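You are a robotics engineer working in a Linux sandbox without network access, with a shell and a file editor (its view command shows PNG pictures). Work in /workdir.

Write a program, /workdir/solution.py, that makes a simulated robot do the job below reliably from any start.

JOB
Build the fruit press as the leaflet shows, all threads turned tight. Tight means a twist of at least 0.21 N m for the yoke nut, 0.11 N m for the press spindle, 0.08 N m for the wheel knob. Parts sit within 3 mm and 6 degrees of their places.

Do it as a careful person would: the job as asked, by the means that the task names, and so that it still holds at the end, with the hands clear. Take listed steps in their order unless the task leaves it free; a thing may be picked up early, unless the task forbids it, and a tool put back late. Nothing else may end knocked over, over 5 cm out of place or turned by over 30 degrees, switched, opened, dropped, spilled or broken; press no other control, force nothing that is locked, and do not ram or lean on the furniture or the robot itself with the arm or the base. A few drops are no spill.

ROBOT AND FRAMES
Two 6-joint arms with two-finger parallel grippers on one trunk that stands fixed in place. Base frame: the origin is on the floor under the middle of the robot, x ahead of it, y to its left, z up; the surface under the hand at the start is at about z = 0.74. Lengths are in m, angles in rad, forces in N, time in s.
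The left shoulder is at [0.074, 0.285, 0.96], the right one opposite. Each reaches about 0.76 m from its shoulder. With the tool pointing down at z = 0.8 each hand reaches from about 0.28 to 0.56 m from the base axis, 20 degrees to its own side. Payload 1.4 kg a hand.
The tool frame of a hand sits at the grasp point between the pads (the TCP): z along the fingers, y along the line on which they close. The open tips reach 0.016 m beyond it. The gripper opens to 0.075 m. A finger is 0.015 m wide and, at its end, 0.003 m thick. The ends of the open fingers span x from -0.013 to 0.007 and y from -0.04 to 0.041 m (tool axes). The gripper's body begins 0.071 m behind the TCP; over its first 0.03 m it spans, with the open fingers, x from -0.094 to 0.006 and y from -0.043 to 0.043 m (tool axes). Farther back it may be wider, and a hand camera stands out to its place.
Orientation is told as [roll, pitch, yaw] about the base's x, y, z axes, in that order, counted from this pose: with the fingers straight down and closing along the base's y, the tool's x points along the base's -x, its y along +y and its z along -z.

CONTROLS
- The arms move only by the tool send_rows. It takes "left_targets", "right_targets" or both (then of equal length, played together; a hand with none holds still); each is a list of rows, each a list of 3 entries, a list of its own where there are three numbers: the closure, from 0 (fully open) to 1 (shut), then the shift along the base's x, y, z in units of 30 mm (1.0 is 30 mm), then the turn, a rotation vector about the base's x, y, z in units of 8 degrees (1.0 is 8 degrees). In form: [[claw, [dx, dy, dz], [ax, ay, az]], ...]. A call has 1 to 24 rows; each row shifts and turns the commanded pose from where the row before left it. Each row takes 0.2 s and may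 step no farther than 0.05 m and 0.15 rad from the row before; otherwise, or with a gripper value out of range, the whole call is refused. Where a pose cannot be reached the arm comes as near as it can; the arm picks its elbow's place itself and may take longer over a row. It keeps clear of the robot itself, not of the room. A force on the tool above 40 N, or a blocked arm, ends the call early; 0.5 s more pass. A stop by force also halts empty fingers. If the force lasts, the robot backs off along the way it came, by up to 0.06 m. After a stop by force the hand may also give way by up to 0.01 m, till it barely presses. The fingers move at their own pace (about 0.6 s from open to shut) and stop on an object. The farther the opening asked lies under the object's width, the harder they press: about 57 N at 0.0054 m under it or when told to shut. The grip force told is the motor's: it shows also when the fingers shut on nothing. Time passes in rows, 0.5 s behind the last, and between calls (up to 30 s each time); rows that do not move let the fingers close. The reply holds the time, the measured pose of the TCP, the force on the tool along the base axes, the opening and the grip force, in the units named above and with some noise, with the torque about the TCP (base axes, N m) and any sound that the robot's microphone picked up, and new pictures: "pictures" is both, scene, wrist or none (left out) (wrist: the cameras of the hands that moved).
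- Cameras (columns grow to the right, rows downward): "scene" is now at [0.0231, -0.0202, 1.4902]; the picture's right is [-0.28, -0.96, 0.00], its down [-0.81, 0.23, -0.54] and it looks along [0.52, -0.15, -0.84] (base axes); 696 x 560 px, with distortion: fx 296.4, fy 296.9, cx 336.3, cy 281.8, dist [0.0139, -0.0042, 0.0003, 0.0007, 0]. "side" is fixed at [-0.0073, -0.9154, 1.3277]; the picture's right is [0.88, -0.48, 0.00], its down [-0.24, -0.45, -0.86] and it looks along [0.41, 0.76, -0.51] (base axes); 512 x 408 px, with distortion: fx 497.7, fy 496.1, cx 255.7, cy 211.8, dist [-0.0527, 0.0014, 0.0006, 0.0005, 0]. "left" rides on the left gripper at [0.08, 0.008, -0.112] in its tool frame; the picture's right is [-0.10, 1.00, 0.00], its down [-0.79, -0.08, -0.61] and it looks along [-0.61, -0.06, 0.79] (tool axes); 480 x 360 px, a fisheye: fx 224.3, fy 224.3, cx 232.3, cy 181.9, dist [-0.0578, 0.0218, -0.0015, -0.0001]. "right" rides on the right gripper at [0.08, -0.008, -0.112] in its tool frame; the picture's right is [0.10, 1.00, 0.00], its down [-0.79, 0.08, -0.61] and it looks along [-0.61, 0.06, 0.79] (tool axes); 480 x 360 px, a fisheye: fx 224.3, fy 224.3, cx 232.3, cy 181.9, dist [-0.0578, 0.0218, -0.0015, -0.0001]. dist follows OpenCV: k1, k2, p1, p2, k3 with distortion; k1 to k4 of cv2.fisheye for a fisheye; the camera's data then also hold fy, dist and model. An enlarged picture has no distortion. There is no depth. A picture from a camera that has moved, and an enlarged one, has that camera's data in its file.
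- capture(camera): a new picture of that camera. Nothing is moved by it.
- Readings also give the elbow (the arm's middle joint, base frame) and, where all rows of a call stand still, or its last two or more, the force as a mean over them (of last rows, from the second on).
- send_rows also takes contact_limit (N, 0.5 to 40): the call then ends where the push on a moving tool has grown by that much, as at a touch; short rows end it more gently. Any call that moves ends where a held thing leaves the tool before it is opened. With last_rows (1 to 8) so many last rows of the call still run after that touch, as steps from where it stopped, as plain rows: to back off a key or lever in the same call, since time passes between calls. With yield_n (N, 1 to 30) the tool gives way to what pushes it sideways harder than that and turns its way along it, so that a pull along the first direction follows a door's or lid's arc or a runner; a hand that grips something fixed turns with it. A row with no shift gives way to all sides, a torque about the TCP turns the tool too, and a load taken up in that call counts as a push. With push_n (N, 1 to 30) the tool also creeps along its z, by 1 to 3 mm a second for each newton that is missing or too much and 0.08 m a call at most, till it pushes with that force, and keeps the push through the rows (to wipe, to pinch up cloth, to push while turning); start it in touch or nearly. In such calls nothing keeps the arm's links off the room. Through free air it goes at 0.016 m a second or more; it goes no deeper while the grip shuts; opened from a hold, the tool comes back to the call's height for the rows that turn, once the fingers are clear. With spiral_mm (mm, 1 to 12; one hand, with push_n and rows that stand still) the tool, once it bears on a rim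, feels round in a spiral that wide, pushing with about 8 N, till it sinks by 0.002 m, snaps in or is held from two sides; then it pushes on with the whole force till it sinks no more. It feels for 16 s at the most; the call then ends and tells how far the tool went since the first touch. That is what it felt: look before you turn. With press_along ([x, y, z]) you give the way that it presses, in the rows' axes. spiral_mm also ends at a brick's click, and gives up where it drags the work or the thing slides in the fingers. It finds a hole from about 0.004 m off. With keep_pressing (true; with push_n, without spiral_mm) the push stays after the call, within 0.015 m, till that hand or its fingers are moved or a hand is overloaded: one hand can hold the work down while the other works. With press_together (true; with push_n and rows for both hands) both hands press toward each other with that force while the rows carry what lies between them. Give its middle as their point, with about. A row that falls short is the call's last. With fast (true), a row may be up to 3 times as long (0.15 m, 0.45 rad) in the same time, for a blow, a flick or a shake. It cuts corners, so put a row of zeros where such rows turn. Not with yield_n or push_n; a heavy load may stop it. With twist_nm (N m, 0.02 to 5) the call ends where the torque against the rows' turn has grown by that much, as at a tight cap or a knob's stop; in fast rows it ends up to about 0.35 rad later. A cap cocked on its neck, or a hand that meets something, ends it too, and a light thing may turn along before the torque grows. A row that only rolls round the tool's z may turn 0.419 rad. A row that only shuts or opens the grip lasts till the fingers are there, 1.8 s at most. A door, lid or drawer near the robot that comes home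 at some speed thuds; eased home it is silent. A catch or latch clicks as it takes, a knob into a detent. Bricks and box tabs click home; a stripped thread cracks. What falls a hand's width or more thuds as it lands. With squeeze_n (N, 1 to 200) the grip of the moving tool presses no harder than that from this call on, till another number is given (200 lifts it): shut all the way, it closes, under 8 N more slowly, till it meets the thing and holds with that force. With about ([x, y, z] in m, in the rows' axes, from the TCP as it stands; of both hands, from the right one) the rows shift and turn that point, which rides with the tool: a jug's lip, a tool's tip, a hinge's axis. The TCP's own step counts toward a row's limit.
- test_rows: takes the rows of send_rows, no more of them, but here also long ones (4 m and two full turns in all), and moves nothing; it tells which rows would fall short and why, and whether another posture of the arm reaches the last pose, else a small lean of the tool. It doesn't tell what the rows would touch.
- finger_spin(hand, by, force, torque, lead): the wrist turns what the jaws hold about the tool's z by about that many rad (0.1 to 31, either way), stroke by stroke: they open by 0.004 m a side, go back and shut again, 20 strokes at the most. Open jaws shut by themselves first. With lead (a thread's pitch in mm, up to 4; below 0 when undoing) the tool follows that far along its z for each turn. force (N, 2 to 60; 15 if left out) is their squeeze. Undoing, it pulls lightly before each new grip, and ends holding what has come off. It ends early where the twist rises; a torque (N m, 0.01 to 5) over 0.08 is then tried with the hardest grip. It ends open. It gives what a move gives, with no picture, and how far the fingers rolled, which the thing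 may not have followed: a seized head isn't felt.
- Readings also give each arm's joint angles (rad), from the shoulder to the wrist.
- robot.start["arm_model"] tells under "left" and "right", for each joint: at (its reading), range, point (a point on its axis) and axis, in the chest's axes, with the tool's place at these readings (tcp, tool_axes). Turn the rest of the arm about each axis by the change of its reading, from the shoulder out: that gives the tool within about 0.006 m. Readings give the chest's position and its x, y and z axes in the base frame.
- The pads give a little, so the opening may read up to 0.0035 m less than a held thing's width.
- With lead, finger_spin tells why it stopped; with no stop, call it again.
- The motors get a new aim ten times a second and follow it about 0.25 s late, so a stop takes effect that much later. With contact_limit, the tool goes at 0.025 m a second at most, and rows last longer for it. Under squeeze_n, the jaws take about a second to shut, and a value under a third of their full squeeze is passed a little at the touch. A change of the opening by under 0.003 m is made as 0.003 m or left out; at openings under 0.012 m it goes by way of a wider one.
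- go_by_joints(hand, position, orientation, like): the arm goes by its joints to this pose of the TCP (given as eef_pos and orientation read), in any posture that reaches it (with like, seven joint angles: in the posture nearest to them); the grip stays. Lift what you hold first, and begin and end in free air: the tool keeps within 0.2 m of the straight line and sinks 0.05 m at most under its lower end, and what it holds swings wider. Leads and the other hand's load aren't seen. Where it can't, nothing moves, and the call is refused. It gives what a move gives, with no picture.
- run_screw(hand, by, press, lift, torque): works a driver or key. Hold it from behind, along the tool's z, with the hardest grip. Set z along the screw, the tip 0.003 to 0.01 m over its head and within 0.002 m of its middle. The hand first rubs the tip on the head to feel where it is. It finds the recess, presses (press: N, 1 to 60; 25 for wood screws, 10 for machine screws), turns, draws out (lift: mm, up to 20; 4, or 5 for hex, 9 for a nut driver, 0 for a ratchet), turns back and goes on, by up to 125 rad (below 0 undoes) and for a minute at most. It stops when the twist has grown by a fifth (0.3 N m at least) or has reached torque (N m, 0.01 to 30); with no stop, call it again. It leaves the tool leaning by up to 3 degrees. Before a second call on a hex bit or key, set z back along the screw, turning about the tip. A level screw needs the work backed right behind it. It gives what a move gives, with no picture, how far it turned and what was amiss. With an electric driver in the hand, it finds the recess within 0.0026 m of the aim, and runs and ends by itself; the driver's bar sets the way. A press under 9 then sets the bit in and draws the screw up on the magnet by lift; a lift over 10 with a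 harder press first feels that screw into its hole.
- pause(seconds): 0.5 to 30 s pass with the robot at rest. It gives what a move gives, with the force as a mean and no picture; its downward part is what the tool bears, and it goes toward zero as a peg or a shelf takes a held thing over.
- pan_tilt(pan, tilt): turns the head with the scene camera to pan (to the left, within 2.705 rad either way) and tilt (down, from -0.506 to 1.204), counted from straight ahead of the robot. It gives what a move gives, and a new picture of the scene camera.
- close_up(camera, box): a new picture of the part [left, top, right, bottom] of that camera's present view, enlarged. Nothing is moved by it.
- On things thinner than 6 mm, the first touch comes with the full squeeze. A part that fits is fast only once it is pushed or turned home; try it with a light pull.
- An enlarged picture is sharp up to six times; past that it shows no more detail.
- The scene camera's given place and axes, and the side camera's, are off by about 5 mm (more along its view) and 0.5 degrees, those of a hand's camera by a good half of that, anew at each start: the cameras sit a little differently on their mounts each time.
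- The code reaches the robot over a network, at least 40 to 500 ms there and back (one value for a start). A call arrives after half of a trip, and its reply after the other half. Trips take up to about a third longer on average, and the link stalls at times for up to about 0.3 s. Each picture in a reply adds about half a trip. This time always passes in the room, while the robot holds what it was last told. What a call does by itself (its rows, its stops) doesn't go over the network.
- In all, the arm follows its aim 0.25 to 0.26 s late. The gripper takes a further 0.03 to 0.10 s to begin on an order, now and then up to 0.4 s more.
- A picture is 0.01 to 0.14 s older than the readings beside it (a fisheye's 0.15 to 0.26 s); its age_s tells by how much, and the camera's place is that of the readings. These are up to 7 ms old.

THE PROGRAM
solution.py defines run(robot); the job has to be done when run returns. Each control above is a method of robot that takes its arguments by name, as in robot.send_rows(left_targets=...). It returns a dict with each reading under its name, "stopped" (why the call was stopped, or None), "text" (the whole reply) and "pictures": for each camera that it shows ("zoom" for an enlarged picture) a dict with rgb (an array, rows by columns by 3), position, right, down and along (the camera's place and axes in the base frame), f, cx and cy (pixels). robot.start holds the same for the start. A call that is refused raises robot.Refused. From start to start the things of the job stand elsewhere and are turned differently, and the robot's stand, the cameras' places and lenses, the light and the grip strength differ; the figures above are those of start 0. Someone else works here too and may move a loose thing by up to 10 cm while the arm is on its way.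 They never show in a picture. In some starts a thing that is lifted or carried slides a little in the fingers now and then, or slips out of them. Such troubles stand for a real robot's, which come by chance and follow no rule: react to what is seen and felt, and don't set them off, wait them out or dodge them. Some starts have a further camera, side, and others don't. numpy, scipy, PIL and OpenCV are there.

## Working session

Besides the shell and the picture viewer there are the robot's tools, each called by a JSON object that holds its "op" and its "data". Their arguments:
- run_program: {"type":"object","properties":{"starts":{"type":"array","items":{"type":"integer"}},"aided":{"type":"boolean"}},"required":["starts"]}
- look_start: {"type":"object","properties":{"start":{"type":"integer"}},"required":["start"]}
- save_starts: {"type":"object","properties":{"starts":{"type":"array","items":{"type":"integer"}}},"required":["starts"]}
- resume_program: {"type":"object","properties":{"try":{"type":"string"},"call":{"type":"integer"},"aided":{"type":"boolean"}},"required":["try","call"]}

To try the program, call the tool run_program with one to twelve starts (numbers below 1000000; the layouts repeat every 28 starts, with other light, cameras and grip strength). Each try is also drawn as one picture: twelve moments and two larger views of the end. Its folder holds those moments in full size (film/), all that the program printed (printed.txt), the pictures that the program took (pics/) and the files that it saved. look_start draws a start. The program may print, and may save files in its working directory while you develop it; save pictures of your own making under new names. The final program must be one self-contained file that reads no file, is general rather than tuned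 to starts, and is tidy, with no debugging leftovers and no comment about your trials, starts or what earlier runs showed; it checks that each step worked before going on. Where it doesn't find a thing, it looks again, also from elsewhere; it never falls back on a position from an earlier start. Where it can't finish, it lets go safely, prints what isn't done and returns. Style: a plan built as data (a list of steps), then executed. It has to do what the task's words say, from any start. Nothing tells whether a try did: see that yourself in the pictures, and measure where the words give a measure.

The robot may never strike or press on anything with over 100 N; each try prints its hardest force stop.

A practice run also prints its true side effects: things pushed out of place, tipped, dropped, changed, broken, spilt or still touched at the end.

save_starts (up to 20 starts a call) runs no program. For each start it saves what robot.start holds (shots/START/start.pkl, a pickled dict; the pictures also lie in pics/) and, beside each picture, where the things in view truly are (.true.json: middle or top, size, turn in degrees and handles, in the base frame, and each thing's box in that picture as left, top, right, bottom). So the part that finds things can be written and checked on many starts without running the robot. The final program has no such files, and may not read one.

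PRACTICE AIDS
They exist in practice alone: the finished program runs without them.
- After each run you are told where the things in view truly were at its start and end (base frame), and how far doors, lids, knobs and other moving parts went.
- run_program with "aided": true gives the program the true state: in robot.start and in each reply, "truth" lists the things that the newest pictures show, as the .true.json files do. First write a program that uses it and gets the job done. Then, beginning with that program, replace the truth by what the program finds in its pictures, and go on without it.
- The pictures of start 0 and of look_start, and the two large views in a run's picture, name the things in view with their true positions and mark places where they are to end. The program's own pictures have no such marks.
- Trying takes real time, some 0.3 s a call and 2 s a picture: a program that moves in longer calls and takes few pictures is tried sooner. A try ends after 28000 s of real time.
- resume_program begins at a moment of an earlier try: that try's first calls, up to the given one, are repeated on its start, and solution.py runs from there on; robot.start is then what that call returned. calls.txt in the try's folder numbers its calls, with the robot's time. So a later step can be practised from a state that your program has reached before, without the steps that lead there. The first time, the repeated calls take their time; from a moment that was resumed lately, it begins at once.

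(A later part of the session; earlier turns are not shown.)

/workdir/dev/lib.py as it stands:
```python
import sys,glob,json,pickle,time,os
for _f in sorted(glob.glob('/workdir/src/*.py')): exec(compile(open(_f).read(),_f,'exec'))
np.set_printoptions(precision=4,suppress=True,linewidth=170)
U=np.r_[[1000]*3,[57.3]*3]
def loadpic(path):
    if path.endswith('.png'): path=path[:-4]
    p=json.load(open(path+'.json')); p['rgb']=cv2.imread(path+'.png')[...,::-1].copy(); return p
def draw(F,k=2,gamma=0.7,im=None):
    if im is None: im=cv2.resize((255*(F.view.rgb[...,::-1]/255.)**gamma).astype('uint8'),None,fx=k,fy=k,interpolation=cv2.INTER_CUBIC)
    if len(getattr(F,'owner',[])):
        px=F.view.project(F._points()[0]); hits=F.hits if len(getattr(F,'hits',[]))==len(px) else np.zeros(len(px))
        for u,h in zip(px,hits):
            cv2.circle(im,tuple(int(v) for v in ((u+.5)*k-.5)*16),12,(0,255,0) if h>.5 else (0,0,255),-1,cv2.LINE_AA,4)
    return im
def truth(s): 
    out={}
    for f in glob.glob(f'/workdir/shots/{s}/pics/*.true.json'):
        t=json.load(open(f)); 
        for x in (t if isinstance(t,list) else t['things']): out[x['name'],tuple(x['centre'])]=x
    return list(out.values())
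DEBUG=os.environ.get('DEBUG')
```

```bash
cd /workdir; cat dev/wrap.py | head -120; ls states worlds; ls runs | tail -20
```

```text
import lib
from lib import *
import gzip,hashlib,traceback
KINDS={k.name:k for k in vars(lib).values() if isinstance(k,Kind)}
G=dict(n=0,job=None,fits=[],last=None,pic=0)
def log(*a):
    with open('log.txt','a') as f: print(f"[{G['n']}]",*a,file=f)
def crash():
    t=traceback.format_exc(); log(t); print(f"[{G['n']}]",t.strip().split('\n')[-1][:100])
class Proxy:
    def __init__(s,r): s._r=r; s.start=r.start; s.Refused=r.Refused
    def __getattr__(s,name):
        f=getattr(s._r,name)
        def g(**k):
            r=f(**k); G['n']+=1
            if 'left_eef_pos' not in r:
                os.makedirs('looks',exist_ok=True); p=dict(next(iter(r['pictures'].values()))); p['rgb']=cv2.imencode('.png',p['rgb'])[1]; pickle.dump(p,open(f"looks/{G['n']:04d}.pic",'wb')); return r
            G['last']=r; G['nm']=G['n']
            extra=[l for l in r.get('text','').split('\n') if not l.startswith(('left_','right_','time','chest','head')) and 'joints allow' not in l and 'stops so far' not in l and 'icture' not in l and l.strip()]
            if extra or r.get('stopped'): log('TEXT',r.get('stopped'),' | '.join(extra)[:400])
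            return r
        return g
def key(r): return hashlib.md5(repr([r['time'],list(r['left_eef_pos']),list(r['right_eef_pos'])]).encode()).hexdigest()[:12]
def save(tag,extra=None,path=None):
    job=G['job']
    for a in job.arms: a.lens.rgb=a.lens.gx=a.lens.gy=None
    class P(pickle.Pickler):
        def persistent_id(s,o): return 'robot' if isinstance(o,Proxy) else 'FALLEN' if o is FALLEN else 'ON_TABLE' if o is ON_TABLE else o.name if isinstance(o,Kind) and o.name in KINDS else None
    os.makedirs('/workdir/states',exist_ok=True); k=key(G['last'])
    if not path and G.get('n0')==G['n']: return
    with gzip.open(path or f'/workdir/states/{k}.pkl','wb',1) as f: P(f).dump((job,G['nm'],extra))
    if not path: log('STATE',tag,k,'call',G['nm'],'t',G['last']['time'])
def load(k,robot=None):
    class P(pickle.Unpickler):
        def persistent_load(s,i): return robot if i=='robot' else FALLEN if i=='FALLEN' else ON_TABLE if i=='ON_TABLE' else KINDS[i]
    with gzip.open(k if '/' in k else f'/workdir/states/{k}.pkl','rb') as f: return P(f).load()
def hook(cls,name,before=None,after=None):
    f=getattr(cls,name)
    def g(s,*a,**k):
        if before: before(s,*a,**k)
        r=f(s,*a,**k)
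        if after: after(s,r,*a,**k)
        return r
    setattr(cls,name,g)
def fmt(x,d=1): return '('+' '.join(f'{v:.{d}f}' for v in x)+')'
def ms(i): return f'{i.seen}/{i.match*100:.0f}/{i.weakest*100:.0f}'
def sent(a,r,rows,**k):
    T=a.calibration.pose_at(a.target); P=a.pose
    log(f' {a.hand[0]} rows{len(rows)} z{(P[2,3]-TABLE_Z)*1e3:.0f} lag',fmt((apply(P,PAD)-apply(T,PAD))*1e3),fmt(np.degrees(rlog(P[:3,:3]@T[:3,:3].T))),'F',fmt(a.force,0),'M',fmt(a.moment,2),f'w{a.opening*1e3:.1f}')
def refined(f,r,*a,**k):
    if f not in G['fits']: G['fits'].append(f)
def before_look(j,arm,*a,**k):
    if isinstance(arm.robot,Proxy): os.makedirs('looks',exist_ok=True); save('',(arm,a,k),f"looks/{G['n']+1:04d}.pkl")
    G['fits']=[]; G['was']=(arm.pose,arm.hold,{t:t.pose for t in j.world.located()}); G['t0']=time.process_time()
def after_look(j,view,arm,wanted=(),points=None,half=0):
    P,H,was=G['was']; ts=[t for t in j.world.things if t.sighting and t.sighting.seen>=12 and t.located]; ts=sorted(ts,key=lambda t:(t not in wanted,-t.sighting.seen))[:4]
    s=' '.join(f"{t.name.split()[-1]}:{ms(t.sighting)}"+(fmt((t.middle-apply(was[t],t.kind.shape.centre))*1e3) if t in wanted else '') for t in ts)
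    mine=[f for f in G['fits'] if f.camera is None]
    h=f" held {ms(mine[-1].items[0])} d"+fmt(twist_of(pose(-PAD)@arm.hold@inv(H)@pose(PAD))*U) if arm.held and mine else ''
    log(' LOOK',arm.hand[0],'corr',fmt((arm.pose[:3,3]-P[:3,3])*1e3),fmt(np.degrees(rlog(arm.pose[:3,:3]@P[:3,:3].T))),s+h,f"{time.process_time()-G['t0']:.1f}s")
    items=[Item(t.kind.shape,t.pose) for t in j.world.in_view(view)]+([Item(arm.held.kind.shape,arm.pose@arm.hold)] if arm.held else [])
    if items:
        F=Fit(view,items,None,arm.screens()); F._sample()
        if len(F.owner):
            px,nn,_=F._linearise(); wh,st=view.edges_across(px,nn,2.5); F.hits=(np.minimum(2*st,1)*np.exp(-.5*(wh/.9)**2)).max(1)
        os.makedirs('ov',exist_ok=True); cv2.imwrite(f"ov/{G['n']:04d}.jpg",draw(F,1.5),[1,88])
hook(Arm,'_send',after=sent); hook(Fit,'refine',after=refined); hook(Job,'look',before_look,after_look)
def bcarry(j,thing,m): log('CARRY',thing.name,m.take.arm.hand,f'tilt {np.degrees(tilt_of(m.take.pose)):.0f}/{np.degrees(tilt_of(m.give.pose)):.0f} gaps {m.take.gap*1e3:.0f}/{m.give.gap*1e3:.0f} cost {m.cost:.1f} to',m.place.support.name if m.place.support else 'table',fmt(m.place.local[:3,3]*1e3,0)); save('carry')
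def acarry(j,r,thing,m):
    if thing.located: log('PLACED',thing.name,fmt(twist_of(inv(m.place.pose@m.fold)@thing.pose)*U))
hook(Job,'carry',bcarry,acarry)
hook(Job,'put',lambda j,t,m:save('put',(t,m)))
hook(Job,'screw',lambda j,*a:save('screw',a),lambda j,r,t,*a:log('SCREWED',t.name,t.tight))
hook(Job,'pull',lambda j,g,s:(log('PULL',fmt(s*1e3)),save('pull')))
hook(Job,'rake',lambda j,t,g,s:(log('NOTE slide',t.name,g.arm.hand,f'{np.degrees(tilt_of(g.pose)):.0f}',fmt(t.middle*1e3,0),fmt(s*1e3)),save('slide')),lambda j,r,t,g,s:log('NOTE slid',fmt(t.middle*1e3,0)))
hook(Arm,'find_fingers',after=lambda a,r:log('fingers',a.hand,a.mount_known,fmt(a.mount[:3,3]*1e3)))
hook(Job,'find_again',lambda j,s=None:log('MISSING',s and s.name,[t.name for t in j.world.missing()]),lambda j,r,s=None:log('NOTE still missing',[t.name for t in j.world.missing()]))
hook(World,'set_at',after=lambda w,r,t,T,s:log('FOUND' if w.spare is not None else 'found',t.name,fmt(t.middle*1e3,0),f'tilt {np.degrees(tilt_of(t.pose)):.0f}',t.support and t.support.name))
hook(Job,'caught',lambda j,a,T:log('tug'),lambda j,r,a,T:log('NOTE caught',r))
hook(World,'find_side',lambda w,t,v:G.update(side=t.pose),lambda w,r,t,v:log('NOTE side',t.name,'FLIPPED' if t.pose is not G['side'] else 'same',[ms(f.items[0]) for f in G['fits'][-2:]]))
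hook(Arm,'back_out',lambda a:log('NOTE back out',a.hand))
hook(Job,'do',lambda j,s:log('STEP',s.text))
hook(Job,'recover',lambda j,m:(log('NOTE mishap',m),save('recover',str(m))))
def begin(robot):
    robot=Proxy(robot); G['last']=robot.start
    if robot.start['time']==0:
        job=G['job']=Job(robot); job.prepare(); log('missing',[t.name for t in job.world.things if not t.located]); save('prepared'); return job,None
    k=key(robot.start)
    if not os.path.exists(f'/workdir/states/{k}.pkl'):
        c=[(abs(float(l.split()[-1])-robot.start['time']),-int(f.split('/')[-2][:3]),l.split()[3]) for f in glob.glob(f'/workdir/runs/*_start{START()}/log.txt') for l in open(f) if '] STATE' in l]
        k=min(c)[2]; log('nearest state',min(c))
    job,G['n'],extra=load(k,robot); G['job']=job; G['n0']=G['nm']=G['n']
    old(job,START())
    for a in job.arms:
        m=a.motors; a.take(robot.start); log('resumed',fmt(np.degrees(a.motors-m),2))
    return job,extra

def START(): return int(os.getcwd().split('start')[-1].split('_')[0])
class Replay:
    def __init__(s,d,n): s.d,s.n=d,n
    def pic(s):
        p=pickle.load(open(f'{s.d}/looks/{s.n:04d}.pic','rb')); p['rgb']=cv2.imdecode(p['rgb'],1); s.n+=1; return p
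    def capture(s,camera): return {'pictures':{camera:s.pic()}}
    def close_up(s,**k): return {'pictures':{'zoom':s.pic()}}
def replay(d,n):
    job,_,(arm,a,k)=load(f'{d}/looks/{n:04d}.pkl',Replay(d,n)); G['job']=job; G['n']=n; old(job,int(d.split('start')[-1].split('_')[0])); return job,arm,a,k
def old(job,n):
    for a in job.arms:
        if not hasattr(a,'told_mount'):
            class R: start=pickle.load(open(f'/workdir/shots/{n}/start.pkl','rb'))
            a.told_mount=Arm(R,a.hand).told_mount; a.way_out=None
    if not hasattr(job,'base_moves'): job.base_moves=0
states:
0004495bc0ba.pkl
003d080f1bef.pkl
006eefcfbb0e.pkl
008d88e49c21.pkl
0091542f5bb2.pkl
00916f18ff87.pkl
009a6a4c52b7.pkl
00a36fb50f03.pkl
00ed312204fd.pkl
00fcaa6d64fa.pkl
0124e5ef79cc.pkl
012ce6569474.pkl
01450e841a24.pkl
015a74ec8c6a.pkl
017701ccd94f.pkl
01913bfe2b5e.pkl
01a884a998b9.pkl
01e59ff75dad.pkl
022d37187f88.pkl
022f4460d271.pkl
0230caef1c33.pkl
026d84ef34f3.pkl
027eb8ddfac9.pkl
028a362a582e.pkl
02d5ca26d427.pkl
030aaf3daa54.pkl
030c8af9f114.pkl
032c3afa5ec9.pkl
0349d1a7ad38.pkl
0356d2c6c399.pkl
037224fad2d9.pkl
037928f7c64d.pkl
03831d9211c4.pkl
038358491794.pkl
03b3f67f0430.pkl
03c493c4a131.pkl
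03d6b834eef1.pkl
0404ca11331f.pkl
042688531bca.pkl
04478aa4d1b1.pkl
0464c1872658.pkl
04a15485f5d5.pkl
04dfaf13b941.pkl
04f06e1d2f04.pkl
04f13a4f462c.pkl
050f24787936.pkl
050fdaf56fd8.pkl
0540568c1f4e.pkl
0543659ed3f2.pkl
054ec178e1d1.pkl
0560fb7a91b7.pkl
05894378e19d.pkl
058d8087556b.pkl
05b8d7033201.pkl
05dd28e5efc7.pkl
065233218672.pkl
06834934bceb.pkl
068d4326b801.pkl
06a4b406cc35.pkl
06e409d38c96.pkl
06f72dfc547d.pkl
07091b24a3ad.pkl
07453ab17659.pkl
074a5741257d.pkl
0759a260ed3c.pkl
075f62003c81.pkl
076f288157ee.pkl
079f1dca178d.pkl
07b1eb8f9b1e.pkl
07ca6469a65c.pkl
084d0362e72d.pkl
08854c1e884e.pkl
08b3392045de.pkl
08b50acb0c0b.pkl
08ef2765fa2a.pkl
08f8663c733b.pkl
092da82252aa.pkl
09339e5c1510.pkl
095723993e0f.pkl
09602886e7c2.pkl
097268d11040.pkl
098598b7f1cf.pkl
098bef414995.pkl
09b8a278b138.pkl
09cc1faa2f05.pkl
09e50fabd53f.pkl
0a097df0f59a.pkl
0a20fe8b1828.pkl
0a9b35012eea.pkl
0b6dc76a7ccb.pkl
0b83975177e6.pkl
0b9835aeb670.pkl
0bbb341ce43b.pkl
0bf48f3a3f6a.pkl
0bf60c7a0703.pkl
0bf8ddcadaa1.pkl
0bf8f36c6815.pkl
0c1fb6279605.pkl
0c20b3012843.pkl
0c2aaf0b06c9.pkl
0c41135ae492.pkl
0c785c2868d9.pkl
0c79608153db.pkl
0c9150e23004.pkl
0cbe72610213.pkl
0cf1936a8e05.pkl
0d0375fb4a9e.pkl
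0d19b1653c63.pkl
0d67a41ab87d.pkl
0db795e50a52.pkl
0dc7337b42a5.pkl
0dd544dd7b1f.pkl
0dd67d110c3d.pkl
0e28862a45a6.pkl
0e3bb8acfb4b.pkl
0e3ee26b8248.pkl
0ec000852a64.pkl
0ecbb25696cb.pkl
0f04f9604795.pkl
0f9b220a6cf9.pkl
10085f2406f0.pkl
1019f86a439f.pkl
102bf35fb549.pkl
102f846a7365.pkl
104c75596cc6.pkl
10670b853fb6.pkl
1067f9cac721.pkl
10a9431f3937.pkl
10decc1d3418.pkl
10e9c1907d6a.pkl
110502f24206.pkl
1147f8307f11.pkl
114d45687980.pkl
115e41e3d88f.pkl
116f44c1184f.pkl
119399d75bce.pkl
11c140221911.pkl
11f57d68d3ef.pkl
11fb8e65fd7a.pkl
1201912b4070.pkl
122aa12bd608.pkl
1252c168a5ba.pkl
129473c15995.pkl
12a62165b0e4.pkl
12f2f132cdc1.pkl
12ff1ae903d8.pkl
13288a626ad1.pkl
13324b35f2f3.pkl
139db414c1e3.pkl
14020aa71d5c.pkl
140a45a051d6.pkl
14c9c553ebfd.pkl
14d2b94bd6c1.pkl
1514e121116e.pkl
1519aab10cef.pkl
15464ceb7272.pkl
1548cec2ac0c.pkl
155f269a0a16.pkl
15771d6b21d6.pkl
1582a06feb04.pkl
15973d2b5c9d.pkl
1599cd8936ee.pkl
15a7fc93b367.pkl
15c19028d341.pkl
15d7c85a341f.pkl
1612181d5bc9.pkl
1629136ba0e7.pkl
1651627576e6.pkl
16964664990d.pkl
16a86edb4cf8.pkl
16fceb8dd359.pkl
171a030492f8.pkl
17561652f60c.pkl
175e07de8af0.pkl
175fdcfb53f0.pkl
1769ec3a802b.pkl
17745fa2212e.pkl
17b8e7c1dfcf.pkl
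17eddfa9d68c.pkl
1851290ba75a.pkl
18a0ddc4fd28.pkl
18b72ef9e6bf.pkl
18c5dfbc3db7.pkl
18db6bef3c28.pkl
190fbe4f43cc.pkl
192b0f0be1b4.pkl
19476a4af5e1.pkl
196df4503ccd.pkl
197779814616.pkl
197f1cd9e2d8.pkl
19bfb9f7cf4e.pkl
19d4546b1047.pkl
19e7b8495727.pkl
19ff7261d134.pkl
1a3ccdd7de47.pkl
1a4a8312e129.pkl
1a9b63c46922.pkl
1aa769280960.pkl
1adba380112e.pkl
1af6c95032da.pkl
1b04c024f17e.pkl
1b2e2235599d.pkl
1b433663d89d.pkl
1b4526249101.pkl
1b4e490e8fd2.pkl
1b670535fd9b.pkl
1b7e5525b4d7.pkl
1b84f79cb7be.pkl
1b8976ea8e86.pkl
1bd6bf5996b8.pkl
1c2465255124.pkl
1c260a0e8a64.pkl
1c295858c25f.pkl
1c5a705aa1a0.pkl
1c71bf678f2e.pkl
1c92c097e194.pkl
1cf574664295.pkl
1d49b05ad569.pkl
1d4cb23e2329.pkl
1d51afb0c68c.pkl
1d6bf05a2769.pkl
1d72d297c454.pkl
1d85c6ed9b6d.pkl
1de4b2c17b05.pkl
1e02b82c6274.pkl
1e6b5d71f15c.pkl
1e8109aaf746.pkl
1e8b7a5d05a1.pkl
1e8dfb59326e.pkl
1e8e91bf15c4.pkl
1ec09e1062b6.pkl
1eca3a7017a4.pkl
1eca502fec1b.pkl
1ef92af43441.pkl
1f2b2e297cc1.pkl
1f456308062c.pkl
1f79d56bc8c1.pkl
1f8145c7674a.pkl
1f9b217c188c.pkl
1fa000755c1b.pkl
1fc47860b01b.pkl
1fca18da4544.pkl
1fd3ef25ba5f.pkl
1feb926f8c16.pkl
200b461f452d.pkl
202621908487.pkl
202b699e9d3a.pkl
205ce9fb364f.pkl
2063cb31c2b3.pkl
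209dffbf3b29.pkl
20e25a698a77.pkl
20edc80d517f.pkl
20fe1f8fa581.pkl
212d1aadfbe9.pkl
2137a441ee2f.pkl
2154f7e505ec.pkl
215bafb79783.pkl
2175a6a7c5de.pkl
2185a93a4ea8.pkl
21e7cda62c87.pkl
21fe2e638c6e.pkl
221f59ceb3f8.pkl
22469253b3d8.pkl
2277f282af59.pkl
228feae019f5.pkl
22beb9456610.pkl
22de887391a8.pkl
231bc088bdc9.pkl
239cd9efd099.pkl
23e0565611f3.pkl
23f41be825ae.pkl
23fcbace5639.pkl
23ffc0f1138c.pkl
240e2b4427f2.pkl
2449abc376fc.pkl
246fb6598f0c.pkl
247575671006.pkl
2479457e83fe.pkl
249b9bb9209b.pkl
24aff62714c1.pkl
24b3a3523f0b.pkl
24b742891cd9.pkl
24b8c98cd080.pkl
24e4f9cc9102.pkl
24f7d97b0f25.pkl
2514239c11dd.pkl
252b423248f2.pkl
25546c88cef7.pkl
2594b7eb0591.pkl
25ac4111cf3c.pkl
25bde335d62c.pkl
25e2a0271375.pkl
262ca66d5be7.pkl
266ff8b65216.pkl
26a36870eca9.pkl
26b7a9c125bb.pkl
26cc36230463.pkl
272ef9190ca9.pkl
273954f8b9bd.pkl
273da555b739.pkl
2741c31bd9cf.pkl
275376bf0f82.pkl
2758dab9893a.pkl
27689374645e.pkl
277cb41865a6.pkl
278564ec0a44.pkl
2795cd189c03.pkl
27d9041d2ee9.pkl
27df2c53fd19.pkl
27e259961e76.pkl
27f92bbf8f18.pkl
280654a8cb32.pkl
2812ecc97ccf.pkl
283614fa98b6.pkl
286b009152c7.pkl
28dd90f94569.pkl
28ea6918dff6.pkl
28f9e6ad6e4b.pkl
290929bec619.pkl
290eb928b08a.pkl
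292c376d213a.pkl
29948a884c02.pkl
2996f581a647.pkl
299aa18316a3.pkl
29e4b7f52d42.pkl
29feae5839de.pkl
2a07c1d6b6ba.pkl
2a2772c3bca5.pkl
2a30a6724655.pkl
2a588ea64d38.pkl
2a7ca82a8cd4.pkl
2aaf7768aaa1.pkl
2ad659e8d324.pkl
2b10e5ecc60f.pkl
2b196056e2f9.pkl
2b197196a725.pkl
2b24f43ee4ab.pkl
2b2d3a38efc2.pkl
2b45408c72e4.pkl
2b566f27ee64.pkl
2b7a4b6d3d2b.pkl
2b840caf852e.pkl
2bd762260150.pkl
2bebd76de2d0.pkl
2c06d777edc2.pkl
2c18b171bc77.pkl
2c37b47bde3d.pkl
2c47b603a8e5.pkl
2c4f20f55bd0.pkl
2c72ce2c82b5.pkl
2ca1ec94d60c.pkl
2ceb2aa43864.pkl
2d031295fb55.pkl
2d06074bbc84.pkl
2d2435463dd4.pkl
2d74266cb960.pkl
2d75db7ab9e6.pkl
2d866210010a.pkl
2d9edffe320f.pkl
2dbba5332f43.pkl
2de9c8b54581.pkl
2e1e2ba38074.pkl
2e2f706f88b1.pkl
2e80c2debd19.pkl
2e8c631d9500.pkl
2ecb57084d41.pkl
2eeb7ca07a96.pkl
2f0465d90ff0.pkl
2f085775e3bb.pkl
2f37a0b5e4d6.pkl
2f80dcbe3361.pkl
2fc34adc624f.pkl
2fc91d3f36a6.pkl
2fe08a5a6174.pkl
2fe688774a48.pkl
2fee4fc62b5a.pkl
2fffca874047.pkl
3004d55c6d65.pkl
30156a72c05c.pkl
301876ee58fb.pkl
3099ea3121cd.pkl
30cc72cd4dd9.pkl
30eb2239375d.pkl
30f17c1eef42.pkl
310a2537131a.pkl
3139be32c1f2.pkl
31472456b005.pkl
31740609dd5f.pkl
318deaa0adf9.pkl
321b4d7d0632.pkl
3229f83884d2.pkl
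3250ca50141f.pkl
32585fa0b71c.pkl
3260bde80e56.pkl
328f6cdb7eb9.pkl
32e4fd4b68d7.pkl
32f196f08e83.pkl
331dfaa246e6.pkl
33269d19cc63.pkl
333f4f57589e.pkl
334e9e782e9c.pkl
33681f3d0586.pkl
336a17569f98.pkl
3398c932bba7.pkl
339d36978bad.pkl
33e6fee40b7a.pkl
3400fa00c2a9.pkl
3420cacef887.pkl
3440092f45bb.pkl
344f01b9d9de.pkl
3451433659a5.pkl
347226742f0a.pkl
3494bc3a03db.pkl
34a980211cfd.pkl
34c15dc3b2f8.pkl
34d05de6c12e.pkl
34e7a498418d.pkl
350020b92d46.pkl
< truncated lines 532-1117 >
...4abc7a42dd7.pkl
84b770e2966d.pkl
84c4ad79f777.pkl
8519b76a0dc9.pkl
8538c245b72a.pkl
8574a56e281c.pkl
859333693c8f.pkl
8599f92a1af0.pkl
85a8f846cea7.pkl
85af8d829fe8.pkl
85b8b44d2b32.pkl
85cbdda1732a.pkl
85ea3b9fe2b5.pkl
867c1641b2ae.pkl
86a8fbda8297.pkl
86ae470be771.pkl
86eecab10747.pkl
8716117579c7.pkl
87886057be19.pkl
87a36c900b6f.pkl
87f54a55a342.pkl
88cdf140361b.pkl
8912d530714d.pkl
894684775b3c.pkl
896b05ae31cc.pkl
898621f05e9c.pkl
89d3203359f3.pkl
8a23525adad9.pkl
8a25f7781f74.pkl
8a2d505e66e9.pkl
8a8267f82cc6.pkl
8af306ab9597.pkl
8afeba2d143f.pkl
8b02ee4ad2ed.pkl
8b049f750e75.pkl
8b063d119277.pkl
8b1451faeff1.pkl
8b16b147448b.pkl
8b3b3c58e383.pkl
8b5f814493f9.pkl
8b6e7930c1b2.pkl
8b841971b59b.pkl
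8c3586f749e6.pkl
8c5bbb24bbe2.pkl
8c6a7de9927d.pkl
8ca7f2cb051c.pkl
8cb05485f479.pkl
8cd8158067e1.pkl
8cd862cc7b06.pkl
8cea1fd9058a.pkl
8d05b31012c1.pkl
8d42cda5d2cc.pkl
8dcf4364547e.pkl
8e4ba3a2e27b.pkl
8e8b104bee00.pkl
8ee51ea62f1f.pkl
8eeb2b30b337.pkl
8f037fa8f578.pkl
8f13543ab039.pkl
8f19d76888b3.pkl
8f20a341f7a5.pkl
8f4454acea40.pkl
8ffe37f4f184.pkl
9017befa5842.pkl
903b0c632f1b.pkl
907389e42b1c.pkl
90e135ce7025.pkl
90e9f7b8e4e4.pkl
91062d844c6f.pkl
91089184e9cd.pkl
91187ebdd506.pkl
9118ce910e2e.pkl
9124ef823f04.pkl
91258a2014d4.pkl
917327c20cec.pkl
917be82633fc.pkl
919568074fe1.pkl
91bc7a5a9452.pkl
91d489932fc5.pkl
920e8e78a474.pkl
92289cd0526c.pkl
924697481665.pkl
92bfe1aba7b2.pkl
930072690066.pkl
931ff5267791.pkl
9330985c3365.pkl
9333be2525c0.pkl
933f92f0404d.pkl
93537b6e6216.pkl
93b2407912df.pkl
93e2d150b4ee.pkl
93f43e6f578f.pkl
941b31736df5.pkl
941bfe7e5cbb.pkl
946b79e5dce0.pkl
94bd49a65a33.pkl
94c08e6a8fca.pkl
94ccdf8d6819.pkl
9549dbb84026.pkl
954cb846e8f0.pkl
955c298e6553.pkl
95651e515696.pkl
95892fea667a.pkl
95b3c535019e.pkl
95e08e3b44ad.pkl
95e73a05f74b.pkl
95fd4a7c1569.pkl
9605b9f8a453.pkl
963ed82f9081.pkl
964a6370441b.pkl
9650ae7521e5.pkl
965132d492d9.pkl
9665e271aff2.pkl
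970612f85e7d.pkl
97234581af00.pkl
979d793f958f.pkl
97a8501a6e2f.pkl
97abc98814aa.pkl
97d12d33a3f8.pkl
97ed3f0c7b44.pkl
9808d3d69b0f.pkl
984d80e960dd.pkl
9856752b5eed.pkl
985d5927fad9.pkl
98623fcb1b52.pkl
988f636a081c.pkl
989a0b9c4e7c.pkl
98a0890e6ad9.pkl
98cd941a7551.pkl
98e4b23c2770.pkl
98ece164e415.pkl
98f687dac219.pkl
98fc984926d3.pkl
993961ee3887.pkl
9955cc1a882f.pkl
996683899be2.pkl
996dbda08e7d.pkl
99954783ebc4.pkl
99b781f28e35.pkl
99f3d51bdbd8.pkl
99fdb6c3e744.pkl
9a0a18f5507d.pkl
9a2d39757261.pkl
9a519559815f.pkl
9a7c17785dd8.pkl
9abb4ac6cfcb.pkl
9ac2b21da679.pkl
9ae2053e162f.pkl
9b06b57c80d7.pkl
9b0e7f54ec02.pkl
9b234efa94ab.pkl
9b329b6ea001.pkl
9b3ac05bacee.pkl
9b67efc82b7e.pkl
9b9dbe4dac65.pkl
9bb314c26ce1.pkl
9bde26a26c7a.pkl
9bf2b5243497.pkl
9c1e8d0ead57.pkl
9c407701e2bb.pkl
9c55bae0901a.pkl
9c59997c83af.pkl
9cad5828a6eb.pkl
9d41c944fa0f.pkl
9d51934dffbf.pkl
9d53b3a9a71c.pkl
9d7b3bdfdba1.pkl
9d88bedcc241.pkl
9d9c9a587ad0.pkl
9dd752f50bfa.pkl
9e06e29f060d.pkl
9e13f006e75b.pkl
9e1d09ebe2c5.pkl
9e3dba56d2e4.pkl
9e4216b91b0b.pkl
9eca2bebbabf.pkl
9ee373d9cca9.pkl
9f04027099e8.pkl
9f1ff95a4e6c.pkl
9f220437b81f.pkl
9f25979f2d3c.pkl
9f380670b8f7.pkl
9f6117496fa7.pkl
9f6e3083ebdd.pkl
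9f7f1a4f6a32.pkl
9fab9e003113.pkl
a00317ca0e0a.pkl
a00fd05c184b.pkl
a0260fe39b9c.pkl
a02fb0f71696.pkl
a04a43ea29ba.pkl
a04b361a2a24.pkl
a0542046c5ae.pkl
a07a5199e3b4.pkl
a08bf1720a76.pkl
a0a408614ee3.pkl
a0a823c308ac.pkl
a0be4b39fa49.pkl
a0c2682f9e29.pkl
a0c379e93d90.pkl
a0c9c1f0051d.pkl
a0e66a759f50.pkl
a1688de55d71.pkl
a175fb410f51.pkl
a18d4d5805ef.pkl
a1b0d4cefd5d.pkl
a1dc5eb80d8d.pkl
a1e5ff3ee06e.pkl
a285be8fe531.pkl
a2960575d06e.pkl
a2a1bda51dbc.pkl
a2a64c7ccbc3.pkl
a2acd4ef9801.pkl
a2c8777505a1.pkl
a335724c22be.pkl
a38a22939ba2.pkl
a3d2171bb7a8.pkl
a40e127acf6e.pkl
a40fda7c004a.pkl
a4163adf91f3.pkl
a426a4db8308.pkl
a42aafc9e2f0.pkl
a42b00024d45.pkl
a43489e1494e.pkl
a45666ead0b9.pkl
a46dc005d7f8.pkl
a48fbe48bb6a.pkl
a4b0a18c66fd.pkl
a4ba9a8d03ac.pkl
a4bf96cb5acf.pkl
a59d8df956ea.pkl
a5bca07d164b.pkl
a610cc55b665.pkl
a62280349552.pkl
a63946086a91.pkl
a654eb0a2053.pkl
a6cd23205ca6.pkl
a6ec86a5086c.pkl
a6fa138aca2b.pkl
a768cd0b60ab.pkl
a7b2cd453f81.pkl
a7e03646e14d.pkl
a81cf7a305d4.pkl
a861adc4cb17.pkl
a8dad500e285.pkl
a8e056dca858.pkl
a90a1d871f2a.pkl
a90da3ebf5eb.pkl
a99c5ac8fd08.pkl
a9cc8ae5c3af.pkl
a9d567668bd8.pkl
aa22c7b2b488.pkl
aa23caa8e68b.pkl
aa3ea7ae2792.pkl
aa431f71fc1e.pkl
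aa5702ca0fc0.pkl
aaa0b202d40b.pkl
aaa1191e93a4.pkl
ab0d6e99f024.pkl
ab3c237bcd27.pkl
ab3d204d8de7.pkl
abb1052a052d.pkl
ac05a171d754.pkl
ac20c89e9ebc.pkl
ac2c1c1127fb.pkl
ac4f3579e858.pkl
ac5a68709e8f.pkl
ac5e00fb2f99.pkl
aca59ff60b52.pkl
aca7aa8f15e4.pkl
acabb7b52057.pkl
acac3df9938f.pkl
acd0a1d36fda.pkl
acec5ae70a9c.pkl
acfd04e860fb.pkl
ad0a861da9d5.pkl
ad45e6e7eaac.pkl
ad533b8dce56.pkl
ad66aec19bc4.pkl
ada991d3b33a.pkl
adf0979dfbaa.pkl
adfaa0a3bcaa.pkl
ae09c20ab742.pkl
ae4cfedfd370.pkl
ae5f4bbc464e.pkl
ae7cf1344c52.pkl
ae7ed1998dc2.pkl
aeec78fd0da8.pkl
af0855907ccb.pkl
af092205eba7.pkl
af192c287e70.pkl
af4be2280f94.pkl
af53324ac9d7.pkl
af6c24b487f3.pkl
aff0e0666ac8.pkl
afffdcefcd78.pkl
b01c1c2d07a9.pkl
b069f3e5d2ff.pkl
b07ab4ee62e4.pkl
b0b1452b6cd3.pkl
b0eee0edd6d1.pkl
b1171e472530.pkl
b129b4b15906.pkl
b15639d6c876.pkl
b16b17ddc005.pkl
b193da8b323a.pkl
b1b395c58830.pkl
b1bdef76ea17.pkl
b249ba318fad.pkl
b2531c5481d7.pkl
b25398f382af.pkl
b2b6147f5809.pkl
b2d2eb1662da.pkl
b3030e57653a.pkl
b3209c20cce1.pkl
b322e8a48e8e.pkl
b3258e9fd831.pkl
b3749cdfebb5.pkl
b38ca0dc81d7.pkl
b3b8ab0219aa.pkl
b3b95fb24ccf.pkl
b3dffbef0765.pkl
b405e08d4e43.pkl
b4125375d78e.pkl
b42645e879aa.pkl
b455d990a9e0.pkl
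b469abb1b44a.pkl
b4fd8325f84f.pkl
b503aad05fb5.pkl
b51173e0dd40.pkl
b531f27f59a1.pkl
b5432a4c8947.pkl
b55a22cc1e5d.pkl
b55ed7c6b69f.pkl
b57e77846c49.pkl
b5aaf771f7a7.pkl
b5ab9adb4945.pkl
b5e81d83276e.pkl
b605152d641a.pkl
b61911372da7.pkl
b6298fe65961.pkl
b64b4387c637.pkl
b677feb9d60e.pkl
b6ab45821008.pkl
b6afdb3e9bc6.pkl
b6b8df9bf3c5.pkl
b701ea949973.pkl
b7341643f27c.pkl
b74115cc17a4.pkl
b769600f29ca.pkl
b7e60e8c272a.pkl
b82b40766599.pkl
b8503f01cd7a.pkl
b876ad3b4c4e.pkl
b8ba2f87651b.pkl
b8bcadf9b9ad.pkl
b8c0d1a4fbc4.pkl
b8d05fe81059.pkl
b8d720d7e9d6.pkl
b8e2e279481d.pkl
b95b80df6e97.pkl
b95d073c7359.pkl
b969733f1049.pkl
b96c97b63e24.pkl
b98b5a2f3cd5.pkl
b99a536bddbe.pkl
b9aec7be8203.pkl
b9afd5406796.pkl
b9bf2471ddbf.pkl
b9c155bac76a.pkl
b9f7ef49b534.pkl
b9fb7675af65.pkl
ba28e9512aaf.pkl
ba4469c3016e.pkl
ba5504e09e10.pkl
bab47fd7e8ed.pkl
baceaea29088.pkl
bae7d09f677b.pkl
baf44767292b.pkl
bb005126b7f7.pkl
bb317cb24fe0.pkl
bb38e4921ccf.pkl
bba88e86aeac.pkl
bbcd4b579edc.pkl
bbdce75567de.pkl
bbeb36ad70a9.pkl
bc0e136ade33.pkl
bc12e56b4ee2.pkl
bc1f2339ea7c.pkl
bc3bc702fbca.pkl
bc550b4e6837.pkl
bc724e54edad.pkl
bc982769e61d.pkl
bc99f63096f7.pkl
bcb73e9f873a.pkl
bce0f933a28b.pkl
bd282bac6fb7.pkl
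bd29a881070e.pkl
bd4dc90c98af.pkl
bd5a43cddffb.pkl
bd64e05e54d3.pkl
bd6a620b8e5d.pkl
bd75855eafee.pkl
bda2535f0baf.pkl
bdca35831315.pkl
be30eb954cd8.pkl
be473777ccd2.pkl
be572d25de81.pkl
be63d3569d36.pkl
be6d2716546a.pkl
bf5104019e9f.pkl
bf6352491a0b.pkl
bf70ca8b6a2c.pkl
bf8ea8588c36.pkl
bfc202b230e1.pkl
bfdf1aff9f79.pkl
bff205a8d709.pkl
bff29978471f.pkl
c0028878af32.pkl
c02cbb6b6c51.pkl
c07e52f74a5a.pkl
c07e9b4d37a6.pkl
c0a0707aa177.pkl
c0b855ff4e39.pkl
c0edd9dc3d44.pkl
c10bac9a2131.pkl
c14c4ff082ee.pkl
c199b87930e1.pkl
c1bb1428d89c.pkl
c1bc29862276.pkl
c1c012991001.pkl
c1d065d76c55.pkl
c1f1a5603409.pkl
c2156fcaef68.pkl
c3179bab6fd5.pkl
c32c3ef093a0.pkl
c333fa4089bc.pkl
c3f5af7c0000.pkl
c42ab6c7ba50.pkl
c46279076055.pkl
c4a8dd28cc4a.pkl
c4bb81075326.pkl
c4caae172c52.pkl
c4e7be6c56e3.pkl
c4fdcd3db804.pkl
c50a656b0ce7.pkl
c527b48649c8.pkl
c55709c7d2d2.pkl
c55cdc6455ef.pkl
c55da352d73a.pkl
c590d3018d1e.pkl
c59463317ffa.pkl
c5c045d76429.pkl
c627a8c96ad5.pkl
c62c16b2ed97.pkl
c640b0108a8d.pkl
c656d8be4119.pkl
c66b11277e85.pkl
c67405b9aafc.pkl
c6d57a651c83.pkl
c6d9f78670c1.pkl
c6e1c98534a7.pkl
c6e95fb337d8.pkl
c6e9cf08bc2a.pkl
c6f28e38e477.pkl
c6f593796304.pkl
c6fc66f5041f.pkl
c7861c936ae0.pkl
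c792dd074019.pkl
c79e9b589088.pkl
c7c1a2cca0de.pkl
c8434587d7b8.pkl
c8767493fa1c.pkl
c891d7e3eb6d.pkl
c89edaef62f4.pkl
c8b432521c3e.pkl
c8c43030b906.pkl
c91d6803d6ee.pkl
c92942c09761.pkl
c95115f17187.pkl
c95d5eade728.pkl
c966584d1df1.pkl
c977f5d1241d.pkl
c97b7bb84ccf.pkl
c985ce796af8.pkl
c989f3942448.pkl
c9ab222235cf.pkl
c9ccabadc44e.pkl
c9f903e56aab.pkl
c9ff28370a02.pkl
ca290104bb41.pkl
ca29dceb2c6b.pkl
ca42d6520252.pkl
ca7f811427dd.pkl
cafbb2371c28.pkl
cb17cc311b8c.pkl
cb3c7e0f6817.pkl
cb402197999a.pkl
cb63635f3b5f.pkl
cb8c73aed855.pkl
cb9ef8059ffe.pkl
cba488c30086.pkl
cbb411109a8f.pkl
cbbe0fefa7e5.pkl
cbc562c46ba7.pkl
cbe2f8d2a3f9.pkl
cbe9eb3db72d.pkl
cbf7df9fa8b3.pkl
cc1c391bd9e7.pkl
ccb8d6bb3df2.pkl
ccccde46ef4b.pkl
cce074abcc9b.pkl
cd3434760db9.pkl
cd3d3cab87b5.pkl
cd612c92704c.pkl
cd653f4d7a0e.pkl
cdd251e59a1d.pkl
ce128e8c6dd9.pkl
ce27d58c399e.pkl
ce280ec19e50.pkl
ce451e817da6.pkl
ce46b4c40054.pkl
ce5a02cd59fc.pkl
cf082fc50546.pkl
cf4db7d3e2e4.pkl
cf4f68f967c5.pkl
cf60c7a1250c.pkl
cf67e3b949e7.pkl
cffbbff97c3f.pkl
cfff0fb56916.pkl
d000c98ef281.pkl
d00e8b06fc52.pkl
d022bfb649f1.pkl
d027e4bdcf68.pkl
d04b976df0c0.pkl
d07e8e67ff42.pkl
d09d08f18d70.pkl
d0ec0e5088a2.pkl
d1e3a82e259e.pkl
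d1f64614add9.pkl
d1fcee815174.pkl
d21651b92835.pkl
d22711c32e4d.pkl
d27944199769.pkl
d2881fe2b86a.pkl
d2c1238b3d93.pkl
d2df1cb97666.pkl
d2ef54a0fe80.pkl
d2fe64fe7250.pkl
d377c2584349.pkl
d38e57737768.pkl
d3b3ad0c5192.pkl
d3bdf140dec5.pkl
d3df46427471.pkl
d418f2768f64.pkl
d45346213f29.pkl
d466a873ce0e.pkl
d4de94787817.pkl
d4e300796b0f.pkl
d4f862e35be6.pkl
d542c4780f32.pkl
d5e3ddeb3a42.pkl
d605937cdeb8.pkl
d6607e74bcaa.pkl
d67d21f77cb5.pkl
d6afed7ffba8.pkl
d6c970ef3c23.pkl
d7233fa0ebdc.pkl
d74e662a3e46.pkl
d77d195d1a0b.pkl
d7a78b43ef6f.pkl
d7b26732b5ba.pkl
d837bc21204b.pkl
d8732364cb51.pkl
d88b186c05d2.pkl
d89348ba4686.pkl
d8a7f431d090.pkl
d8d97d493878.pkl
d8dd9a008c11.pkl
d9200ac2fcab.pkl
d93f05bb63d5.pkl
d948b2241083.pkl
d95323a39403.pkl
d95a5a975d38.pkl
d962b40989bb.pkl
d99c1cdff9c2.pkl
d9ce2e5c5fc7.pkl
da092b374b49.pkl
da1941681ed1.pkl
da2397bd07e0.pkl
da798ad1986a.pkl
da81a9a7166b.pkl
da94a3061072.pkl
daa54e90217a.pkl
dac98f809762.pkl
dad6086e6c23.pkl
dafd8eb26fd3.pkl
db57d10c0c94.pkl
db679593df72.pkl
db8bc06bb727.pkl
dbc6b6d5d578.pkl
dbf386fe35e0.pkl
dbf770e03a57.pkl
dc189b39235d.pkl
dc3d4f65e54b.pkl
dc47a34dc108.pkl
dc486475edbd.pkl
dc4ab05ef969.pkl
dc924e75a534.pkl
dd2fe4babe5c.pkl
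dd3d7e5f85b0.pkl
dd3f521cf312.pkl
dd4f430d2f61.pkl
dde1e98a8e39.pkl
de05de0a72c8.pkl
de1fb92a7d30.pkl
de20660048f4.pkl
de30a9810c9f.pkl
de96dcafc40c.pkl
deca9850ba88.pkl
ded8950e1de4.pkl
dee067947857.pkl
def1f21e003d.pkl
df02bd687ba4.pkl
df4cfbcae563.pkl
df686768d851.pkl
df7033222367.pkl
df905d912dc7.pkl
dfbbe3488eff.pkl
dfd982a7da86.pkl
dfee7c62b19c.pkl
e01dc85622f9.pkl
e030e6ae948e.pkl
e032047f269c.pkl
e071acd57698.pkl
e087699deb7c.pkl
e0cfe9353cb9.pkl
e0d8e61316bc.pkl
e0e904833c8a.pkl
e0f689e81eb6.pkl
e0f995462ee5.pkl
e0fc3bde7696.pkl
e11ffb4a5939.pkl
e14731a8b930.pkl
e1593508b046.pkl
e162b7214f34.pkl
e1c616c5d078.pkl
e202e69dcf5c.pkl
e21239cadae6.pkl
e22f76e6a19b.pkl
e24fd8be0308.pkl
e25adf13411d.pkl
e27dd739d50f.pkl
e2aebe13c59c.pkl
e2b472da8b6a.pkl
e2eae321df85.pkl
e349b250d16c.pkl
e355d16e0d33.pkl
e390d29fc3c0.pkl
e39a4f7e519c.pkl
e3a1bc8d03de.pkl
e3c6ea5f8505.pkl
e3e1c6a103cd.pkl
e3e20fb01513.pkl
e3ed048a6133.pkl
e42910eb40e7.pkl
e4467bde6a01.pkl
e4495557cafb.pkl
e47adb8fb4b2.pkl
e4897f6c6844.pkl
e4ca260a3505.pkl
e4e17330e40f.pkl
e4f35f646a97.pkl
e4f82b2344a5.pkl
e525970dee6e.pkl
e53207912873.pkl
e55753f5bd60.pkl
e5fe4e0f3b12.pkl
e5ff43d3c869.pkl
e62ca6aaa72a.pkl
e63cd00fac0e.pkl
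e6952547af58.pkl
e6c18d441727.pkl
e6f042a4da94.pkl
e722f1235b70.pkl
e72503f317b6.pkl
e74341190cfc.pkl
e74cb091e26b.pkl
e752ef88f672.pkl
e76efe3d06ac.pkl
e798404594d5.pkl
e7f1816878b1.pkl
e7f52b5d5121.pkl
e7f825fc9626.pkl
e7fae750fa69.pkl
e8269b2768ad.pkl
e883ebfbbbc6.pkl
e8cbeebf313e.pkl
e8f98da8c7ba.pkl
e913f08962fb.pkl
e93353d5f514.pkl
e95673784da0.pkl
e9655332547e.pkl
e98b49e05aef.pkl
e999148ac117.pkl
e9caa466e597.pkl
ea088856b6a8.pkl
ea252ba891aa.pkl
ea27b4ca3843.pkl
ea374965249c.pkl
ea6a862a5f12.pkl
ea71d8ab93b5.pkl
ea7f85582701.pkl
ea949c54d7bf.pkl
eabc2abd499b.pkl
eacb801b0803.pkl
eaf5b8142d46.pkl
eb236af202c9.pkl
eb5c0a909733.pkl
eb7b476f11f0.pkl
eb913cd0f445.pkl
ebebc8770cb7.pkl
ebf66e663bac.pkl
ec5a5deef396.pkl
ec7f06d7643d.pkl
ec8375cf0e00.pkl
ec8ff055bf49.pkl
eca63d106de8.pkl
ecad63c971e8.pkl
ece325657ddd.pkl
ed0f3016546d.pkl
ed13607211d8.pkl
ed96c1647fe9.pkl
ede1f6f2788c.pkl
edeb89423d26.pkl
edeea522b504.pkl
ee0109b44c31.pkl
ee0748c340e0.pkl
ee4cc8f6ccec.pkl
ee906779b833.pkl
eeac30736e6d.pkl
eee8bbbf6cac.pkl
ef09491d3b2f.pkl
ef1f7e5f2456.pkl
ef4d11561c59.pkl
ef4f75f8ba4b.pkl
ef500bf213d5.pkl
ef5b8c1dc384.pkl
efbb3d5c257a.pkl
efbb4e460b3f.pkl
efe7aa920a39.pkl
f0394068243a.pkl
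f03fe32aa39a.pkl
f0472e48ae12.pkl
f08e6b6a737b.pkl
f09c1aca7d15.pkl
f0c238bd7181.pkl
f0c2a41e36b3.pkl
f15751aca44e.pkl
f18c016dfa7f.pkl
f19f423d8f60.pkl
f1bff9a427bd.pkl
f1c38622dc0a.pkl
f200555d6afc.pkl
f227c0d00e8b.pkl
f2366469521b.pkl
f23d8c26e295.pkl
f254ccb6cde5.pkl
f2c67a29c97f.pkl
f2ff00334935.pkl
f300a19fed7d.pkl
f31bbfea7c96.pkl
f31f029d0d7c.pkl
f3470ddc860e.pkl
f349ff15bf99.pkl
f37fcb3753d7.pkl
f456924933ef.pkl
f47f23df7d7f.pkl
f4888288bc12.pkl
f4aa998f137b.pkl
f4eb3221e97d.pkl
f5554be862cb.pkl
f57b0205fe43.pkl
f5bb79956b37.pkl
f5c9f382d216.pkl
f6129cbe78a7.pkl
f6172c04b68c.pkl
f623b7848483.pkl
f631d216ee6c.pkl
f634200db36a.pkl
f670739c9fbb.pkl
f6b441b9ba17.pkl
f6c863a033eb.pkl
f6caa5d37560.pkl
f6dd3f2dfeb6.pkl
f7018f7600a3.pkl
f70fa5290a05.pkl
f72372fa8f3b.pkl
f739305acd17.pkl
f7927199f620.pkl
f79c180258cf.pkl
f79e858769ab.pkl
f7c32ebd941c.pkl
f7d15691634f.pkl
f8393fffab18.pkl
f8631382b33f.pkl
f8be19301ec4.pkl
f8f6947166f3.pkl
f94a69ab86e8.pkl
f968587bd029.pkl
f96dc6bf8bbe.pkl
f997678307e6.pkl
f9a08c208cac.pkl
f9a515007378.pkl
f9e29c1ca8ec.pkl
fa16fc8a28cc.pkl
fa2caa1b48cd.pkl
fa32b5ef941b.pkl
fa482c24d935.pkl
fa615bac3ed9.pkl
fa650cb8f83d.pkl
fa7e4b11009a.pkl
fae7cc4fa5bb.pkl
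fb00d8ff2497.pkl
fb47fd154e16.pkl
fb6c840f4922.pkl
fb6e90ba42e8.pkl
fb8ffcff1fb4.pkl
fbc743796885.pkl
fbf21b7d89be.pkl
fbfe0b196596.pkl
fc2c2dd77200.pkl
fc320d1f5a25.pkl
fc366f8f13eb.pkl
fc52a1ee2aad.pkl
fc6be99fd8e7.pkl
fca1fd013376.pkl
fca38971e50e.pkl
fca55001e00f.pkl
fcd7d3aa5962.pkl
fce559f89f2b.pkl
fd2e64f345cc.pkl
fd4fcd0e791b.pkl
fd6c77b00aa6.pkl
fd88649ee2da.pkl
fd8d5a7f2529.pkl
fdae13744689.pkl
fdfdf40708c0.pkl
fe0f33bccf19.pkl
fe1b12ad24f7.pkl
fe57673a4ef4.pkl
fe6090e807f4.pkl
fe6e0688a0ed.pkl
fe792a740408.pkl
ff91ca143e01.pkl
ff9301ceddb1.pkl
ff956328273d.pkl
ffcd1c2f184d.pkl

worlds:
0.pkl
1.pkl
10.pkl
11.pkl
12.pkl
13.pkl
14.pkl
15.pkl
16.pkl
17.pkl
18.pkl
19.pkl
2.pkl
28.pkl
3.pkl
34.pkl
4.pkl
5.pkl
6.pkl
7.pkl
8.pkl
9.pkl
037_start39
037_start41
037_start44
039_start44
040_start102
040_start39
040_start93
040_start98
041_start20
041_start21
041_start22
041_start23
042_start24
042_start25
042_start26
042_start27
043_start106
043_start113
043_start119
043_start124
```

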